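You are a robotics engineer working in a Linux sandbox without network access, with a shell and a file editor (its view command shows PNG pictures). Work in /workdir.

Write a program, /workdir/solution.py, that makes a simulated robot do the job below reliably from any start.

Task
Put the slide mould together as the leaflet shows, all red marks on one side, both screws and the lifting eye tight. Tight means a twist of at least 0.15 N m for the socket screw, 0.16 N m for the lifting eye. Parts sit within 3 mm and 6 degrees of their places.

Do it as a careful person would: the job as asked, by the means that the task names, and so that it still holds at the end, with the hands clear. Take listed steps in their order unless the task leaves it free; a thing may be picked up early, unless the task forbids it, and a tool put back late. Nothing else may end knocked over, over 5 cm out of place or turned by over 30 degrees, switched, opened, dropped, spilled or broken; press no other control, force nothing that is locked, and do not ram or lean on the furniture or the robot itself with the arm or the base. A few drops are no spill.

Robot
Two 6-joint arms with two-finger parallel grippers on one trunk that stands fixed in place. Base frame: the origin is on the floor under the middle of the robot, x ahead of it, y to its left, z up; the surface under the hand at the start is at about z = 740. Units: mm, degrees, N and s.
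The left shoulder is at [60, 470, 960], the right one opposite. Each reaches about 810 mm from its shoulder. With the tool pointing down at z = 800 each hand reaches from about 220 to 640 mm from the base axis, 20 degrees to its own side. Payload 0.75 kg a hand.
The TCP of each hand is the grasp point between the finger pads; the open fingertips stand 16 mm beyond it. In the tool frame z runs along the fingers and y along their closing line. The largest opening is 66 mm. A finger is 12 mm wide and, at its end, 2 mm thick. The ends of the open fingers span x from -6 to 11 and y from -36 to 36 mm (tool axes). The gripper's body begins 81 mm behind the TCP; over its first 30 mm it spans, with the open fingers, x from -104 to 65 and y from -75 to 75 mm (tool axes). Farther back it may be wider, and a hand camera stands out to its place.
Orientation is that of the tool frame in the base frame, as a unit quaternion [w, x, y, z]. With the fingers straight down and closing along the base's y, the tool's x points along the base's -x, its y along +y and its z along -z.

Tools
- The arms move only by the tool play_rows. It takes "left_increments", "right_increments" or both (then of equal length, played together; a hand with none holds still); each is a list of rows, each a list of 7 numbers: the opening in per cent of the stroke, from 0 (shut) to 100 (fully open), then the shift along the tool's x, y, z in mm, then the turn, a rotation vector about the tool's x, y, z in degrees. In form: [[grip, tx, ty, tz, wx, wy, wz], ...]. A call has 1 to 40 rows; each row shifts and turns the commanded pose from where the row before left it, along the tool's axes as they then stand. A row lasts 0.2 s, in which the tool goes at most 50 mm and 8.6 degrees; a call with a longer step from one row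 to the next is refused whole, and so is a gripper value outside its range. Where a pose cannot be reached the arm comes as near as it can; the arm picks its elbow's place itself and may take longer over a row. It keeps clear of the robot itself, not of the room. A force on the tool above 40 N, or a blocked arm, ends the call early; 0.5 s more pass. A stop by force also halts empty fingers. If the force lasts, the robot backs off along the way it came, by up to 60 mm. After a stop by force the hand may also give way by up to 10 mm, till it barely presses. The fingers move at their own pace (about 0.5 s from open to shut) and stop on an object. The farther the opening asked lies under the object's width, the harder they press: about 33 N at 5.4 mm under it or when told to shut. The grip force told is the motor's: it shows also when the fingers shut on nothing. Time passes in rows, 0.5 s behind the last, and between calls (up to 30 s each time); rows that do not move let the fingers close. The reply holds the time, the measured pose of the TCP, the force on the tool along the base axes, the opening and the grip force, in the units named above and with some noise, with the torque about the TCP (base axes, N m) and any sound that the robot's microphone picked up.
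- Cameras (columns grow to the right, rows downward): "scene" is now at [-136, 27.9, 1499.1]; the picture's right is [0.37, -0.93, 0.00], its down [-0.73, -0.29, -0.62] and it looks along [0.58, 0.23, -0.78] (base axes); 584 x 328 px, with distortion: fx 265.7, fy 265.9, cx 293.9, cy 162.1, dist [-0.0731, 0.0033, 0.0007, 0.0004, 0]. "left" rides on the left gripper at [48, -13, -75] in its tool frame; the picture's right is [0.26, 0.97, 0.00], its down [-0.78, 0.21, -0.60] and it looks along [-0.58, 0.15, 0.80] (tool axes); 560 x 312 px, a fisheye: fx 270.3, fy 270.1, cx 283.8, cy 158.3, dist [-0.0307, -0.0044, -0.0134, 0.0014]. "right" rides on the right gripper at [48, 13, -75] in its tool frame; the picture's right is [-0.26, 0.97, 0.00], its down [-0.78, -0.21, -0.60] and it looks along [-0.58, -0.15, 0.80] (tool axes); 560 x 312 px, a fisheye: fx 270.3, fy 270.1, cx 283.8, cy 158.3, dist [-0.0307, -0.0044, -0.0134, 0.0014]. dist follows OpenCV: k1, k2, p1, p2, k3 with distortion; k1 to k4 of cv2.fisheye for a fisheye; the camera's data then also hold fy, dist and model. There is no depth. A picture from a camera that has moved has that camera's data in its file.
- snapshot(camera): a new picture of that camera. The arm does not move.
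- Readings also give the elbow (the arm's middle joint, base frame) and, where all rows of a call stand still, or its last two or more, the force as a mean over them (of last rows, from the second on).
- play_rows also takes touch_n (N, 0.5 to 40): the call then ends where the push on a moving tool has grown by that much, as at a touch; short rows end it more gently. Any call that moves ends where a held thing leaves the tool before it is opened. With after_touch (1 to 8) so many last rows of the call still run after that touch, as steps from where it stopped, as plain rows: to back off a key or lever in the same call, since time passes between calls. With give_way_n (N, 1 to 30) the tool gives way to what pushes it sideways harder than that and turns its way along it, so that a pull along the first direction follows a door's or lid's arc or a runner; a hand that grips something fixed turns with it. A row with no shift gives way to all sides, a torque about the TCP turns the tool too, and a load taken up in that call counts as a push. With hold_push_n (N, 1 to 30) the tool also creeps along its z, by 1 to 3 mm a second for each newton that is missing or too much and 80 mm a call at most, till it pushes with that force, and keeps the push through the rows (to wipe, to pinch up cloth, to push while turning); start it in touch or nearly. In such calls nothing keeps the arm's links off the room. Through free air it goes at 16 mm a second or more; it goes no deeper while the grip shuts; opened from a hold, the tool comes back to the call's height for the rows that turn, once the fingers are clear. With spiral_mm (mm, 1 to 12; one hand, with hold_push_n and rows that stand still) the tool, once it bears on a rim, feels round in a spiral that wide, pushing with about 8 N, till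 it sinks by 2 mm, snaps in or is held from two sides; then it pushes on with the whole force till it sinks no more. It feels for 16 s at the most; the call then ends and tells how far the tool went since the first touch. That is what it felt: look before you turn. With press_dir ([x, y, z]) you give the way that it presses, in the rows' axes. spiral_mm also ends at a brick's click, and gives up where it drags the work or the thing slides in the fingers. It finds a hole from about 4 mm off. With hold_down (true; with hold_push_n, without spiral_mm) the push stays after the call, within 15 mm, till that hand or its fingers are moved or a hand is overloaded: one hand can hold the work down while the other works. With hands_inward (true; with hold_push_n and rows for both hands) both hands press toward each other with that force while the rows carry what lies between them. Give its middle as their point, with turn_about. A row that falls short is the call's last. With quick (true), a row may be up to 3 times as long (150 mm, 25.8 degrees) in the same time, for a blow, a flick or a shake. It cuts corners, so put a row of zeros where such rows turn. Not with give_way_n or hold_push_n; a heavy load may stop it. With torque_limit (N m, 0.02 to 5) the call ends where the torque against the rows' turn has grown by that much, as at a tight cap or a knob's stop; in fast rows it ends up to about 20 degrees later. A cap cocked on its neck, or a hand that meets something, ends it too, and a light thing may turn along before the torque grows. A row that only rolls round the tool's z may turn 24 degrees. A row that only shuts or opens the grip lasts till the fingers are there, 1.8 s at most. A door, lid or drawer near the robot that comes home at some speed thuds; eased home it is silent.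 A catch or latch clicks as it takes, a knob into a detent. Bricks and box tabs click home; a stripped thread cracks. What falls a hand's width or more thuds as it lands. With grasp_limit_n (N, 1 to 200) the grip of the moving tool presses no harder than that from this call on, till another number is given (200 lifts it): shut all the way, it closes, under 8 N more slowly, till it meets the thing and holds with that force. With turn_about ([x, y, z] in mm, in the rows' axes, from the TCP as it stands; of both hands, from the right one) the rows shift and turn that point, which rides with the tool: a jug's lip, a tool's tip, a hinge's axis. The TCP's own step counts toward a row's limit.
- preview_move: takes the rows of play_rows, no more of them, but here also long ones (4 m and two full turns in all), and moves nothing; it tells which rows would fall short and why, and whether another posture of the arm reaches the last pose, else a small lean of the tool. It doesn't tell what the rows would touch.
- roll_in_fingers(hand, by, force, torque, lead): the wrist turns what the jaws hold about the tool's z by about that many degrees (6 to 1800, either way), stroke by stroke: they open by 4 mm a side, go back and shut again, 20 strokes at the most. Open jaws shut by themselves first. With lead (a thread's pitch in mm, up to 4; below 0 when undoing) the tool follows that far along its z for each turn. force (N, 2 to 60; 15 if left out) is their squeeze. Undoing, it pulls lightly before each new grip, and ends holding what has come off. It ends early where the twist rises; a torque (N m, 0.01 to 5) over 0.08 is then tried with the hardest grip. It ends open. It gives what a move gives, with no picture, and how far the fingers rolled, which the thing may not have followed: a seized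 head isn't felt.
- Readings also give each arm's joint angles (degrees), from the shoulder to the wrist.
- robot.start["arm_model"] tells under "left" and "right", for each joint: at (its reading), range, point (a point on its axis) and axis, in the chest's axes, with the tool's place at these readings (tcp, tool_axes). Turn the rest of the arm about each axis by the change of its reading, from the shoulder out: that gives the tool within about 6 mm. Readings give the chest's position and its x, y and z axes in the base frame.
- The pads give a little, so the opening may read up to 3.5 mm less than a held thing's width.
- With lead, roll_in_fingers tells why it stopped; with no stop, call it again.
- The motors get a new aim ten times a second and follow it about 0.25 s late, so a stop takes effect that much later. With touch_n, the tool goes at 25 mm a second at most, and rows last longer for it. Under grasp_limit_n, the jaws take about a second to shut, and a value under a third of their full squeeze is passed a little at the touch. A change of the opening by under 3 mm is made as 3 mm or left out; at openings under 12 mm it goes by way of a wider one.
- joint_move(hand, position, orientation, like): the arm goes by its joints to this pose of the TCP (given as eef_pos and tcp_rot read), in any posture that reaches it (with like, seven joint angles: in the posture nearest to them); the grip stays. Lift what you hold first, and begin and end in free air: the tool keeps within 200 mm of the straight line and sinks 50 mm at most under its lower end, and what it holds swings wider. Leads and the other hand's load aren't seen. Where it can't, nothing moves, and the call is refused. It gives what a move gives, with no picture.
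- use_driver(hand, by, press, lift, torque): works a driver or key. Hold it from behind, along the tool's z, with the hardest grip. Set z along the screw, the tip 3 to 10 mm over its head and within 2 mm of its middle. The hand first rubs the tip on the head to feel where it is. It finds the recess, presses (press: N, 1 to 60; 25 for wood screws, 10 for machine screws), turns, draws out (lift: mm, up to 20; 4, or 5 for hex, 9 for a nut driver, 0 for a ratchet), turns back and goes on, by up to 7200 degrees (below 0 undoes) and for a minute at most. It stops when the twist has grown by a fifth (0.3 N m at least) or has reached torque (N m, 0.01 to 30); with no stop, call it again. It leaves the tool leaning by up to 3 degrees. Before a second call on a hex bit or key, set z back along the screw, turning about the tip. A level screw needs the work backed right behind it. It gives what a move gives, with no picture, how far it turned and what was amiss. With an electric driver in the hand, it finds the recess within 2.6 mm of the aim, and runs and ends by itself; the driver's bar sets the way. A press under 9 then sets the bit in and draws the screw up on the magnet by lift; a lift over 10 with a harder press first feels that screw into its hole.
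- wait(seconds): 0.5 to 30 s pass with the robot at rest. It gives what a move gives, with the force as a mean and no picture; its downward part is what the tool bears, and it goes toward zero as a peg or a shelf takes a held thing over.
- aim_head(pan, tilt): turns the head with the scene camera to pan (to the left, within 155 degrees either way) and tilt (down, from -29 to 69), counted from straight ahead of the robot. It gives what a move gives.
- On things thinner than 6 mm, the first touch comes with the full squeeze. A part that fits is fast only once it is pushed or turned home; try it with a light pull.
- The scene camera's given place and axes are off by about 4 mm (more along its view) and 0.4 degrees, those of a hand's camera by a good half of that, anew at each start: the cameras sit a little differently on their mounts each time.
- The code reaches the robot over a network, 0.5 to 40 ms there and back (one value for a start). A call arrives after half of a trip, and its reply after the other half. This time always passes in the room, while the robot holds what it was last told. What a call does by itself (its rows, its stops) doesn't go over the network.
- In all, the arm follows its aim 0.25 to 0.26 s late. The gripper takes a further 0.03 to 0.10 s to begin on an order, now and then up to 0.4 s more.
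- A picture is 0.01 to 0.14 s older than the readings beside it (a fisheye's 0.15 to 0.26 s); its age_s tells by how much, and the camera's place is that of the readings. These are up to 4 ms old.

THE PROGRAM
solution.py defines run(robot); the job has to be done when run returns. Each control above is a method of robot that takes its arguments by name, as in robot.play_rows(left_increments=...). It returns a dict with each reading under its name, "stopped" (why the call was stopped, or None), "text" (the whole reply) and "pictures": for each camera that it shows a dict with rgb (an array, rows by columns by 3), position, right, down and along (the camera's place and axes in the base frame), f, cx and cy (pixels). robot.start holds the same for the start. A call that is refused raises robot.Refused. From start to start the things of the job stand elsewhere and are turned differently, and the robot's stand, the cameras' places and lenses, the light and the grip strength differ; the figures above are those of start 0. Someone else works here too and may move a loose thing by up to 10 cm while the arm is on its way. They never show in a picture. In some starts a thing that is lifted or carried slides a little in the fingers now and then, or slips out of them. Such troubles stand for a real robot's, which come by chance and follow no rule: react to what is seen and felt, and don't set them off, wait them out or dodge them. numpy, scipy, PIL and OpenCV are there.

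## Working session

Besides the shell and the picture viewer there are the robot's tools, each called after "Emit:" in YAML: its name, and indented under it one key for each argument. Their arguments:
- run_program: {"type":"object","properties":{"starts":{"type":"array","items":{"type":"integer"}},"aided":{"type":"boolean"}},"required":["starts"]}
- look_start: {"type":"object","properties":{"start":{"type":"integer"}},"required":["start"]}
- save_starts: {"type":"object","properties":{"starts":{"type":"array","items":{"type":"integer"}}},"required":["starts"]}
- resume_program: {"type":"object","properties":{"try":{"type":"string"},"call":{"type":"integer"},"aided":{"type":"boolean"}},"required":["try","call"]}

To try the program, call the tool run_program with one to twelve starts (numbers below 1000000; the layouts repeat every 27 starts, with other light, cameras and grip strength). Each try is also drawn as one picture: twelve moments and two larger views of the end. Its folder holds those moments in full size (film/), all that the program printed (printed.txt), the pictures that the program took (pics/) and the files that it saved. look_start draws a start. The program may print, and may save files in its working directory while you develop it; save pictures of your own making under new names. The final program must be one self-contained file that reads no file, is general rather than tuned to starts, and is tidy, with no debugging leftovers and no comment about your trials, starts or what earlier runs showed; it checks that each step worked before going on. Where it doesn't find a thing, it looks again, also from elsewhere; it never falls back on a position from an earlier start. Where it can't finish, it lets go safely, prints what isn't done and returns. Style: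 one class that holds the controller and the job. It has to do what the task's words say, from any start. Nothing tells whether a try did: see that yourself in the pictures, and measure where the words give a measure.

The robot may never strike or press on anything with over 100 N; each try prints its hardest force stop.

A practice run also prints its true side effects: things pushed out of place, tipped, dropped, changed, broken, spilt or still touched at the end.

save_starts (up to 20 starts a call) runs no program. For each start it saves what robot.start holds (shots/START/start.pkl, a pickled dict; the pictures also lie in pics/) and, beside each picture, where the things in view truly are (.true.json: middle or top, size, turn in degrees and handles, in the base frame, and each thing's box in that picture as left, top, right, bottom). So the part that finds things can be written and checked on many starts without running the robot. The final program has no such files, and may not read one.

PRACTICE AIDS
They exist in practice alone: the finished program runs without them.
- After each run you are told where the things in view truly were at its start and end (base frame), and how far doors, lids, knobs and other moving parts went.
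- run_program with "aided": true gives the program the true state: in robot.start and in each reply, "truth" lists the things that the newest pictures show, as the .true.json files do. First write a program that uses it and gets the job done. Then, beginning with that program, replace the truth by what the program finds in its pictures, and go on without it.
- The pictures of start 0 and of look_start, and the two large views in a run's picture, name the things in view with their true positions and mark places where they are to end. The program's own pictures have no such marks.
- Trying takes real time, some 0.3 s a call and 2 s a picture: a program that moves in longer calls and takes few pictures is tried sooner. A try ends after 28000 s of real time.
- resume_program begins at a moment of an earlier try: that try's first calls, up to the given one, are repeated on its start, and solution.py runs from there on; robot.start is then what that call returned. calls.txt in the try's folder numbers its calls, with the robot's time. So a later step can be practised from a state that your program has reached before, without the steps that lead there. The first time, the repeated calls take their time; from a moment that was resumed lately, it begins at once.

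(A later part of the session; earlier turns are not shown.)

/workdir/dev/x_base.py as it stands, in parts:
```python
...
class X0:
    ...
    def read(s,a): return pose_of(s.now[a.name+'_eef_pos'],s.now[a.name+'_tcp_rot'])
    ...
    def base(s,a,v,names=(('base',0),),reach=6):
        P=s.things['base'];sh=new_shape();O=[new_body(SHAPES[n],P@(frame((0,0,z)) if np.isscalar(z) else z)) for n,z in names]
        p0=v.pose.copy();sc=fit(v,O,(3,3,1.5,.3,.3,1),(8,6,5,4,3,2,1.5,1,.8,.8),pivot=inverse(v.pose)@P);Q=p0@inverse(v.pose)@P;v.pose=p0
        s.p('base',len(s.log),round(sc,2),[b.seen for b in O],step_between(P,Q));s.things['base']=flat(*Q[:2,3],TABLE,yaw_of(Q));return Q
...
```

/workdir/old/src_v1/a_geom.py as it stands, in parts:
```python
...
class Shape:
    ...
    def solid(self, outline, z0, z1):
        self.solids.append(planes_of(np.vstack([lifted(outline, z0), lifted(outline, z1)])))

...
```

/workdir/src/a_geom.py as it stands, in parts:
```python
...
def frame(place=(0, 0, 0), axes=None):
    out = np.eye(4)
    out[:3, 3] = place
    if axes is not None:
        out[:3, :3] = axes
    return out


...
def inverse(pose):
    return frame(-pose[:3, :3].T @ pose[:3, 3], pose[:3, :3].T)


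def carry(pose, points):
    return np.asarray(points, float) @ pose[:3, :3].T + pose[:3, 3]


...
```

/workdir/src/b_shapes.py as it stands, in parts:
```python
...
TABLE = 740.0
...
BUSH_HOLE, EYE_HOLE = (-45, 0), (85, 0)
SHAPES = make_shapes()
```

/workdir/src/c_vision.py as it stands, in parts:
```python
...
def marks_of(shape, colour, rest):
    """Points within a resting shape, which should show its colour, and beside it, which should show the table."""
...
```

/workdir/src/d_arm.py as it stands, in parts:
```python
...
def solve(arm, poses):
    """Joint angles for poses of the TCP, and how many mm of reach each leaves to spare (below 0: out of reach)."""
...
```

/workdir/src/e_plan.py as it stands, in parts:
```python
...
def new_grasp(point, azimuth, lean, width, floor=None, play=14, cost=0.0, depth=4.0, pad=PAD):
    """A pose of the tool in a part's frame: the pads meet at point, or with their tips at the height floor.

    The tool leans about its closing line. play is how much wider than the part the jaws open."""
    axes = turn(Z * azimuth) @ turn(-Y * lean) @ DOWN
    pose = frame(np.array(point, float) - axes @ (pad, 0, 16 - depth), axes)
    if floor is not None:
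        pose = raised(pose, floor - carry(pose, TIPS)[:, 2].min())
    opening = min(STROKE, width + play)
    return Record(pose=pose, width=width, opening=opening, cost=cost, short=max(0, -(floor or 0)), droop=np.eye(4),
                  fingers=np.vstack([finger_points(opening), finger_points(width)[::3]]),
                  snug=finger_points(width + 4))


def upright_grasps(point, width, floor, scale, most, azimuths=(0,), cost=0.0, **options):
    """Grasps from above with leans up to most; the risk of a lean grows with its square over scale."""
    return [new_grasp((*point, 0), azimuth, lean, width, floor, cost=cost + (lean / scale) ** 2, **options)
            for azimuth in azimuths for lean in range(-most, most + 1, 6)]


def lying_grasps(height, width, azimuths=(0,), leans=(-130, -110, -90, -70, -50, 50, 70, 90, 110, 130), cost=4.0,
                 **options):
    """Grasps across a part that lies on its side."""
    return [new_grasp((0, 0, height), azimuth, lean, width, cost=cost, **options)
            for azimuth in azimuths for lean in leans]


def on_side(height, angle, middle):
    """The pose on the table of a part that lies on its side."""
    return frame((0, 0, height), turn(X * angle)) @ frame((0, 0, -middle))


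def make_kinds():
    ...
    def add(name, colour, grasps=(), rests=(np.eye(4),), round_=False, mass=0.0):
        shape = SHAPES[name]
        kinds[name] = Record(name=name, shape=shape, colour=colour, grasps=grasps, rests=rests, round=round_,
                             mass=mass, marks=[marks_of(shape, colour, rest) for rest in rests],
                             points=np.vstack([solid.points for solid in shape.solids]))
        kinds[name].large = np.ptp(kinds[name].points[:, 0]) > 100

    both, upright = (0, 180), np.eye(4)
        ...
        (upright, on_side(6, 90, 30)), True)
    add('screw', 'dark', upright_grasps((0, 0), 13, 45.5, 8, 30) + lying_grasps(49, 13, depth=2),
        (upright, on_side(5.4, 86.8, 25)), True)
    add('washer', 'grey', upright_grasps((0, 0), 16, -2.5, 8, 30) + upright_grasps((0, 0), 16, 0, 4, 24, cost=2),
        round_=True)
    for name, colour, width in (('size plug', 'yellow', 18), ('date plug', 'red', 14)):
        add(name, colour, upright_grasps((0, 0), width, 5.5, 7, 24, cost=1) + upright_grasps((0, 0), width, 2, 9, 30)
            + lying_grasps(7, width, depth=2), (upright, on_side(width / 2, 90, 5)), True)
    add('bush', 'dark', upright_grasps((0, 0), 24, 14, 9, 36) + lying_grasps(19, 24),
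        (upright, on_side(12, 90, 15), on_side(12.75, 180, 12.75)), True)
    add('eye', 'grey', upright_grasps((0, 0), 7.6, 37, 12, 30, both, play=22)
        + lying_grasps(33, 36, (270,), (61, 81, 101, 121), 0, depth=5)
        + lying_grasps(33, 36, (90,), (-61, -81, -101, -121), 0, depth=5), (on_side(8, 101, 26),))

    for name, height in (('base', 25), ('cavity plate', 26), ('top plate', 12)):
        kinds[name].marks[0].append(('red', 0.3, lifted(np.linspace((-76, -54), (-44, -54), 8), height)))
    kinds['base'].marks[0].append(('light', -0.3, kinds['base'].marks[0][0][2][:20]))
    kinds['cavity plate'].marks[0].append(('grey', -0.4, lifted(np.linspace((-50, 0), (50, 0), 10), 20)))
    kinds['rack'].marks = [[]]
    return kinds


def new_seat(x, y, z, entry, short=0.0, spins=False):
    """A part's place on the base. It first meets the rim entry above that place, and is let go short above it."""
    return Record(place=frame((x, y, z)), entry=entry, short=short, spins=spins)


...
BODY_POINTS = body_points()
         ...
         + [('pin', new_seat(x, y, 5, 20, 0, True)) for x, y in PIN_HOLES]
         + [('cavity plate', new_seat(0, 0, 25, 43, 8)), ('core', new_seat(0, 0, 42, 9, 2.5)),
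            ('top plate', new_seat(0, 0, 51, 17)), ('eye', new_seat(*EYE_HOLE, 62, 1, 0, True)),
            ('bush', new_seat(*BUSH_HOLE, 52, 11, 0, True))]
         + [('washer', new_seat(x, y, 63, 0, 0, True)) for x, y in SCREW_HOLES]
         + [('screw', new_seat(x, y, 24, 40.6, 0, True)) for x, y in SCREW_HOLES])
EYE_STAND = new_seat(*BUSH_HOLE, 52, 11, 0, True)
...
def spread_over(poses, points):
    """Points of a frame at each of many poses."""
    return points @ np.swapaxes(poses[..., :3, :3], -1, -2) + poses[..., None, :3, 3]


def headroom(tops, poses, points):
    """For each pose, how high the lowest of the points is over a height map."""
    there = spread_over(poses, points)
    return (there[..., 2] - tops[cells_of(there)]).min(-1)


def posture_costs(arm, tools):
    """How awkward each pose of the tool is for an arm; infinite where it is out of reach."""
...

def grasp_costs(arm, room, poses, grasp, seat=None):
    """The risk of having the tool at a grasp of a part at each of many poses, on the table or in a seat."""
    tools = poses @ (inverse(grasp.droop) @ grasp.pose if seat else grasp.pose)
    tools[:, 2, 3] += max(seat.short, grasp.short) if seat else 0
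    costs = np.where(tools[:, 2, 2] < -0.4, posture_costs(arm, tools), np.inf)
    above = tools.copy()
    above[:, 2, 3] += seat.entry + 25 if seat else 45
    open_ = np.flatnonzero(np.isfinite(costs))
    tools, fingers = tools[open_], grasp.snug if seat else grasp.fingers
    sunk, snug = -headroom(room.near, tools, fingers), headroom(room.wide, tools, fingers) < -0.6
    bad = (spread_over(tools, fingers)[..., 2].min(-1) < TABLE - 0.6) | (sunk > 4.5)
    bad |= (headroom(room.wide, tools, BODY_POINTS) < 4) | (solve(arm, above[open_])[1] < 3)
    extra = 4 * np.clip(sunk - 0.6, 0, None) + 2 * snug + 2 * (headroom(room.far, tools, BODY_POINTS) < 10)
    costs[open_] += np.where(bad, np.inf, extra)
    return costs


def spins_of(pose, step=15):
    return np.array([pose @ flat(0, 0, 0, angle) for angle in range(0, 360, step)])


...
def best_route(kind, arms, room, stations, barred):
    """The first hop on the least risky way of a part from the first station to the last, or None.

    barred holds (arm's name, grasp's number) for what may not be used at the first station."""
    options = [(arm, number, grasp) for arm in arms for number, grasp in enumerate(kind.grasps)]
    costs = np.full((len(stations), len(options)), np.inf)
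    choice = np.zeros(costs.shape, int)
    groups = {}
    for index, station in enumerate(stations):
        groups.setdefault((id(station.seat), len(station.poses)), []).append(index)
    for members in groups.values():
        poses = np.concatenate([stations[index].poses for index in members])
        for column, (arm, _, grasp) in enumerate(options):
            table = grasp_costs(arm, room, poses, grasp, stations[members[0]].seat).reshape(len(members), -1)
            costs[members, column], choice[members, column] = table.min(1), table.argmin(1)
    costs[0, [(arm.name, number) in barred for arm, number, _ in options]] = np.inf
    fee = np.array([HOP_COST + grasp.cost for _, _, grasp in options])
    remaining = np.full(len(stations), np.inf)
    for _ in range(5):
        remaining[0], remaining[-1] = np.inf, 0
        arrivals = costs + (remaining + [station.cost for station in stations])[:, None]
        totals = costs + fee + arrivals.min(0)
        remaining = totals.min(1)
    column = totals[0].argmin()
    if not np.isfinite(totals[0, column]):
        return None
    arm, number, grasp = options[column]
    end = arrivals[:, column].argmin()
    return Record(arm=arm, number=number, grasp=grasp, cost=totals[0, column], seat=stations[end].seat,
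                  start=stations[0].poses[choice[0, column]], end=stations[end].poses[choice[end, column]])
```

View /workdir/v/a.png

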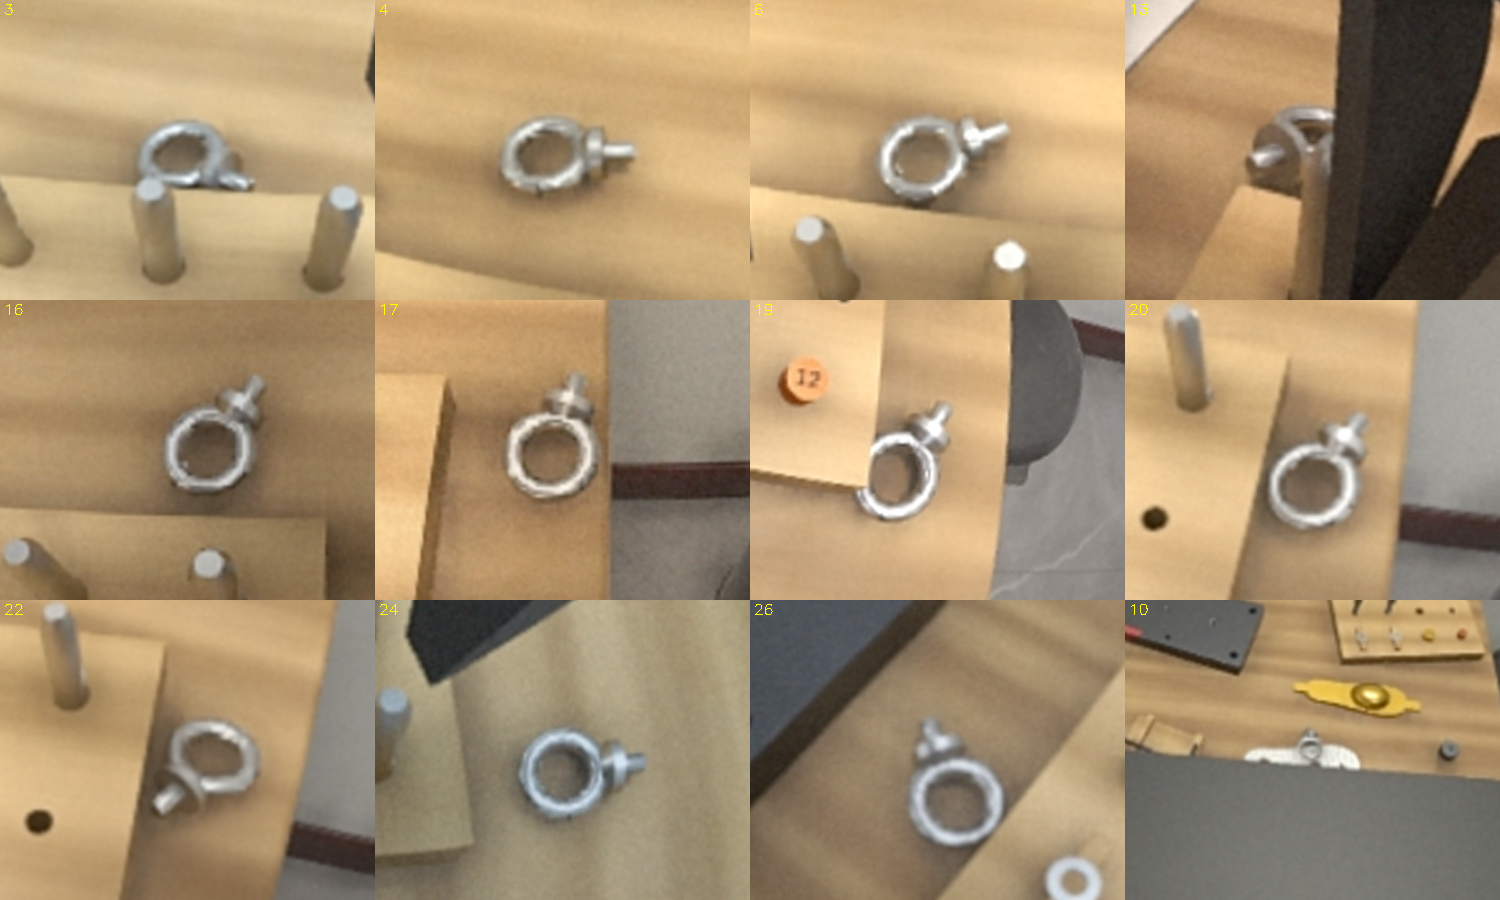

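```bash
cd /workdir; python3 - <<'EOF'
s=open('src/e_plan.py').read()
def rep(a,b):
    global s
    assert a in s,a
    s=s.replace(a,b)
rep("110, 130), cost=4.0,","110, 130), cost=30.0,")
rep("""    return Record(pose=pose, width=width, opening=opening, cost=cost, short=max(0, -(floor or 0)), droop=np.eye(4),
""","""    return Record(pose=pose, width=width, opening=opening, cost=cost, floor=floor, droop=np.eye(4),
                  short=max(0, -(floor or 0)), middle=np.array([pad, 0, 16 - depth]),
""")
rep("upright_grasps((0, 0), 24, 14, 9, 36)","upright_grasps((0, 0), 24, 14, 10, 60)")
rep("""    add('eye', 'grey', upright_grasps((0, 0), 7.6, 37, 12, 30, both, play=22)
        + lying_grasps(33, 36, (270,), (61, 81, 101, 121), 0, depth=5)
        + lying_grasps(33, 36, (90,), (-61, -81, -101, -121), 0, depth=5), (on_side(8, 101, 26),))
""","""    fallen = on_side(8, 101, 26)
    add('eye', 'grey', upright_grasps((0, 0), 7.6, 37, 12, 30, both, play=22)
        + lying_grasps(33, 36, (270,), (61, 81, 101, 121), 0, depth=5)
        + lying_grasps(33, 36, (90,), (-61, -81, -101, -121), 0, depth=5), (fallen,))
    for angle in range(-15, 200, 15):
        tube = carry(fallen, (13.2 * np.cos(np.radians(angle)), 0, 33 + 13.2 * np.sin(np.radians(angle))))
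        for grasp in upright_grasps(tube[:2], 9.4, max(0.5, tube[2] - 5), 12, 36, (90 - angle, 270 - angle), 3, play=11,
                                    step=12):
            grasp.pose = inverse(fallen) @ grasp.pose
            kinds['eye'].grasps.append(grasp)
""")
rep("azimuths=(0,), cost=0.0, **options):\n    \"\"\"Grasps from above","azimuths=(0,), cost=0.0, step=6, **options):\n    \"\"\"Grasps from above")
rep("range(-most, most + 1, 6)]","range(-most, most + 1, step)]")
rep("""                             points=np.vstack([solid.points for solid in shape.solids]))
        kinds[name].large = np.ptp(kinds[name].points[:, 0]) > 100
""","""                             inner=marks_of(shape, colour, np.eye(4))[0][2], points=points,
                             middle=(points.min(0) + points.max(0)) / 2, large=np.ptp(points[:, 0]) > 100)
""")
rep("        shape = SHAPES[name]\n","        shape = SHAPES[name]\n        points = np.vstack([solid.points for solid in shape.solids])\n")
rep("    kinds['rack'].marks = [[]]\n","""    kinds['rack'].marks = [[('dark', 0.2, np.array([(25, 0, 22), (75, 0, 22)]))]]
""")
rep('''def new_seat(x, y, z, entry, short=0.0, spins=False):
    """A part's place on the base. It first meets the rim entry above that place, and is let go short above it."""
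    return Record(place=frame((x, y, z)), entry=entry, short=short, spins=spins)
''','''def new_seat(x, y, z, entry, short=0.0, spins=False, tight=False, thread=0.0):
    """A part's place on the base. It first meets the rim entry above that place, and is let go short above it.

    spins: it may face any way. tight: the jaws have little room. thread: how far it is screwed in from there."""
    return Record(place=frame((x, y, z)), entry=entry, short=short, spins=spins, tight=tight, thread=thread)
''')
rep("new_seat(0, 0, 42, 9, 2.5)","new_seat(0, 0, 42, 6.5, tight=True)")
rep("new_seat(*EYE_HOLE, 62, 1, 0, True)","new_seat(*EYE_HOLE, 62, 1, 0, True, thread=10)")
rep("new_seat(x, y, 24, 40.6, 0, True)","new_seat(x, y, 24, 40.6, 0, True, thread=4.4)")
old=s[s.index("def grasp_costs"):s.index("def spins_of")]
rep(old,'''def tool_costs(arm, room, tools, fingers, rise, tight=False):
    """The risk of having the tool at each of many poses, from which it must be able to rise."""
    costs = np.where(tools[:, 2, 2] < -0.4, posture_costs(arm, tools), np.inf)
    reached = np.flatnonzero(np.isfinite(costs))
    tools = tools[reached]
    sunk = -headroom(room.near, tools, fingers) - (6 if tight else 0)
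    bad = (spread_over(tools, fingers)[..., 2].min(-1) < TABLE - 0.6) | (sunk > 4.5)
    bad |= (headroom(room.wide, tools, BODY_POINTS) < 4) | (solve(arm, frame(rise * Z) @ tools)[1] < 3)
    extra = (4 * np.clip(sunk - 0.6, 0, None) + 2 * (headroom(room.wide, tools, fingers) < -0.6)
             + 2 * (headroom(room.far, tools, BODY_POINTS) < 10))
    costs[reached] += np.where(bad, np.inf, extra)
    return costs


def grasp_costs(arm, room, poses, grasp, seat, putting):
    """The risk of taking or putting a part with a grasp at each of many poses, on the table or in a seat."""
    if putting and seat and seat.thread and (grasp.floor is None or grasp.floor < 30):
        return np.full(len(poses), np.inf)
    tools = poses @ (inverse(grasp.droop) @ grasp.pose if putting else grasp.pose)
    tools[:, 2, 3] += max(seat.short if seat else 0, grasp.short) if putting else 0
    tight = bool(seat and seat.tight)
    return tool_costs(arm, room, tools, grasp.snug if tight else grasp.fingers, max(45, seat.entry + 25 if seat else 0), tight)


''')
rep("""        groups.setdefault((id(station.seat), len(station.poses)), []).append(index)""","""        groups.setdefault((index > 0, id(station.seat), len(station.poses)), []).append(index)""")
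rep("stations[members[0]].seat).reshape(len(members), -1)\n","stations[members[0]].seat, members[0] > 0)\n            table = table.reshape(len(members), -1)\n")
rep("""    remaining = np.full(len(stations), np.inf)
""","""    leaving = costs.copy()
    leaving[1:, [grasp.short > 0 for _, _, grasp in options]] = np.inf
    remaining = np.full(len(stations), np.inf)
""")
rep("totals = costs + fee","totals = leaving + fee")
open('src/e_plan.py','w').write(s)
EOF
python3 dev/p4.py | sed 's/ |/|/g; s/([0-9]*)//g' | cut -c1-170
```

```text
 0 |in R24|si R12|da R0 L0|pi R12|pi R0|pi R0 L0|pi R0 L0|ca L0|co R0 L0|to L0|ey R20 R40 L0|bu R18|wa R0 L0|wa R18|sc R0 L0|sc R18 6s
 1 |in L0|si R6 L0|da R6 L0|pi L30|pi R24 L0|pi R24 L0|pi R18 L0|ca L0|co L12|to L0|ey R20 L40 L0|bu R0 L0|wa L18|wa R6 L0|sc L24|sc R18 L0 7s
 2 |in L0|si R0 L0|da R0 L0|pi L30|pi R18 L0|pi R12|pi R18|ca L0|co L18|to L0|ey R20 L40 L0|bu R36 L0|wa L12|wa R0 L0|sc L24|sc R12 L0 7s
 3 |in L0|si R0 L0|da R0 L0|pi R24|pi R18 L0|pi R12 L18|pi R6 L6|ca L0|co L12|to L0|ey R24 L40 L12|bu L24|wa R0 L0|wa R0 L0|sc R12 L0|sc R6 L0 7s
 4 |in L0|si R0 L0|da R0 L0|pi R18 L0|pi R12 L0|pi R18|pi R0 L12|ca L0|co L18|to L0|ey R24 L40 L6|bu R24 L0|wa L24|wa R0 L0|sc R12 L0|sc R6 L0 8s
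 5 |in L0|si R0 L0|da R0 L0|pi R24 L0|pi R18 L0|pi R12 L0|pi R0 L0|ca L0|co L18|to L0|ey L12 L40 L0|bu L0|wa L24|wa R0 L0|sc R18 L0|sc R6 L0 8s
 6 |in R6 L6|si R0 L0|da R0 L0|pi R12 L0|pi R6 L6|pi R12|pi R12|ca L0|co R0 L6|to L0|ey R12 L40 L0|bu L6|wa R0 L0|wa R0 L0|sc R0 L0|sc R0 L6 7s
 7 |in R12 L0|si R6 L0|da R6 L0|pi R12|pi R6 L0|pi R0 L6|pi R0 L0|ca L0|co R12 L0|to L0|ey R20 R40 L0|bu L12|wa R0 L0|wa R0 L0|sc R0 L0|sc R0 L0 6s
 8 |in L0|si R0 L0|da R0 L0|pi R24 L0|pi R30|pi R12 L0|pi R6 L0|ca L0|co R0 L0|to L0|ey NONE|bu R36 L0|wa L24|wa R0 L0|sc R18 L0|sc R6 L0 5s
 9 |in R0 L0|si R0 L0|da R0 L0|pi R12 L0|pi R6 L0|pi R24|pi R0 L18|ca L0|co R0 L0|to L0|ey R24 L40 L18|bu R0 L0|wa R24|wa R0 L0|sc R0 L0|sc R0 L0 8s
10 |in L18|si R0 L0|da R0 L0|pi R0 L0|pi R0 L0|pi R6|pi R12|ca L6|co R0 L0|to L0|ey R0 L40 L6|bu R6 L0|wa R0 L0|wa R0 L0|sc R0 L0|sc R0 L0 8s
11 |in L6|si R0 L0|da R0 L0|pi R24 L0|pi R18 L0|pi R6 L0|pi R0 L0|ca L0|co L0|to L0|ey L24 L40 L0|bu L6|wa L24|wa R0 L0|sc R12 L0|sc R6 L0 8s
12 |in L0|si R0 L0|da R0 L0|pi R36 L0|pi R24 L0|pi R30|pi R18 L12|ca L0|co R0 L0|to L0|ey R20 L40 L6|bu L0|wa R12 L0|wa R6 L0|sc R24 L0|sc R18 L0 8s
13 |in R12|si R18|da R6|pi R24|pi R6 L6|pi R0|pi R0|ca L6|co R12|to L0|ey R36 R40 L18|bu R18|wa R6|wa R24|sc R6|sc R18 4s
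14 |in L24|si R0 L0|da R0 L6|pi R6 L0|pi R0 L6|pi R6|pi R12|ca L0|co R0 L12|to L0|ey R20 L40 L12|bu R24 L0|wa R0 L0|wa R0 L6|sc R0 L0|sc R0 L12 7s
15 |in L0|si R0 L0|da R0 L0|pi L36|pi R18 L0|pi R12 L0|pi R6 L0|ca L0|co R0 L0|to L0|ey NONE|bu R0 L0|wa L24|wa R0 L0|sc L24|sc R12 L0 5s
16 |in L0|si R0 L0|da R0 L0|pi R30|pi R12 L0|pi R6 L12|pi R0 L6|ca L0|co R0 L0|to L0|ey R12 L40 L6|bu L18|wa R0 L0|wa R0 L0|sc R12 L0|sc R0 L0 8s
17 |in L12|si R0 L0|da R0 L0|pi R24|pi R18 L0|pi R12 L18|pi R6 L12|ca L0|co R0 L6|to L0|ey R0 L40 L12|bu NONE|wa L18|wa R0 L0|sc R24|sc R12 L0 8s
18 |in L18|si R0 L0|da R0 L0|pi R24 L0|pi R18 L0|pi R18|pi R6 L12|ca L0|co R0 L0|to L0|ey R20 L40 L6|bu L0|wa R6 L0|wa R0 L0|sc R12 L0|sc R6 L0 8s
19 |in L12|si R0 L12|da R0 L12|pi R18 L0|pi R12 L12|pi R18|pi R36|ca L0|co R0 L18|to L18|ey R0 L40 L30|bu R12 L12|wa R0 L6|wa R0 L24|sc R12 L12|sc R6 L24 6s
20 |in L24|si R0 L0|da R0 L0|pi R12|pi R0 L0|pi R0 L6|pi R0 L0|ca L0|co L18|to L0|ey R0 L40 L0|bu L18|wa R0 L0|wa R0 L0|sc R0 L0|sc R0 L0 8s
21 |in R24 L6|si R0 L0|da R18|pi R12|pi R0 L0|pi R12|pi R0 L12|ca L0|co R0 L6|to L0|ey R36 L12|bu R24|wa R12|wa R0 L0|sc R12|sc R0 L0 6s
22 |in L18|si R0 L0|da R0 L0|pi L30|pi R24|pi R6 L0|pi R0 L0|ca L0|co R0 L0|to L0|ey R0 L40 L0|bu L18|wa L18|wa R0 L0|sc R6 L0|sc R0 L0 8s
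23 |in L24|si R0 L6|da R0 L6|pi R6 L6|pi R0 L12|pi R0 L6|pi R18|ca L0|co L0|to L0|ey R0 L40 L0|bu R18 L0|wa R0 L0|wa R0 L0|sc R0 L0|sc R0 L0 8s
24 |in L0|si R0 L0|da R0 L0|pi R24 L0|pi R18 L0|pi R12 L0|pi R6 L12|ca L6|co L12|to L0|ey R20 L40 L6|bu R0 L0|wa L24|wa R0 L0|sc R12 L0|sc R6 L0 8s
25 |in L12|si R0 L0|da R0 L0|pi R12 L12|pi R6 L12|pi R6 L0|pi R0 L0|ca L0|co R0 L0|to L0|ey R24 L40 L0|bu R0 L0|wa R0 L0|wa R0 L0|sc R6 L0|sc R0 L0 8s
26 |in L18|si R0 L0|da R0 L0|pi R18 L6|pi R12 L18|pi R6 L0|pi R12|ca L6|co R0 L6|to L0|ey R12 L40 L0|bu R30 L0|wa L24|wa R24|sc R12 L0|sc R24 7s
```

```bash
cd /workdir; ls; ls src dev; wc -l src/* dev/*.py
```

```text
dev
old
pics
runs
shots
solution.py
src
start0
v
dev:
alltruth.py
bundle.py
c1.py
dbg.py
e1.py
fric.pkl
fric.py
k1.py
k2.py
lay.py
lib.py
lib0.py
load.py
mk.sh
mont.py
p0.py
p1.py
p2.py
p3.py
p4.py
p5.py
sc.py
t1.py
t10.py
t11.py
t12.py
t13.py
t14.py
t15.py
t2.py
t3.py
t4.py
t5.py
t6.py
t7.py
t8.py
t9.py
tr.py
truth.pkl
x_base.py

src:
a_geom.py
b_shapes.py
c_vision.py
d_arm.py
e_plan.py
   195 src/a_geom.py
   153 src/b_shapes.py
   220 src/c_vision.py
   102 src/d_arm.py
   294 src/e_plan.py
    14 dev/alltruth.py
    37 dev/bundle.py
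    22 dev/c1.py
    20 dev/dbg.py
    37 dev/e1.py
    18 dev/fric.py
    13 dev/k1.py
    17 dev/k2.py
    14 dev/lay.py
    17 dev/lib.py
    91 dev/lib0.py
     3 dev/load.py
    12 dev/mont.py
    26 dev/p0.py
    28 dev/p1.py
     8 dev/p2.py
    21 dev/p3.py
    29 dev/p4.py
    15 dev/p5.py
    14 dev/sc.py
    11 dev/t1.py
    36 dev/t10.py
    37 dev/t11.py
     8 dev/t12.py
    74 dev/t13.py
     9 dev/t14.py
    12 dev/t15.py
    16 dev/t2.py
    12 dev/t3.py
    16 dev/t4.py
    14 dev/t5.py
    20 dev/t6.py
    28 dev/t7.py
    17 dev/t8.py
    23 dev/t9.py
     9 dev/tr.py
   178 dev/x_base.py
  1940 total
```

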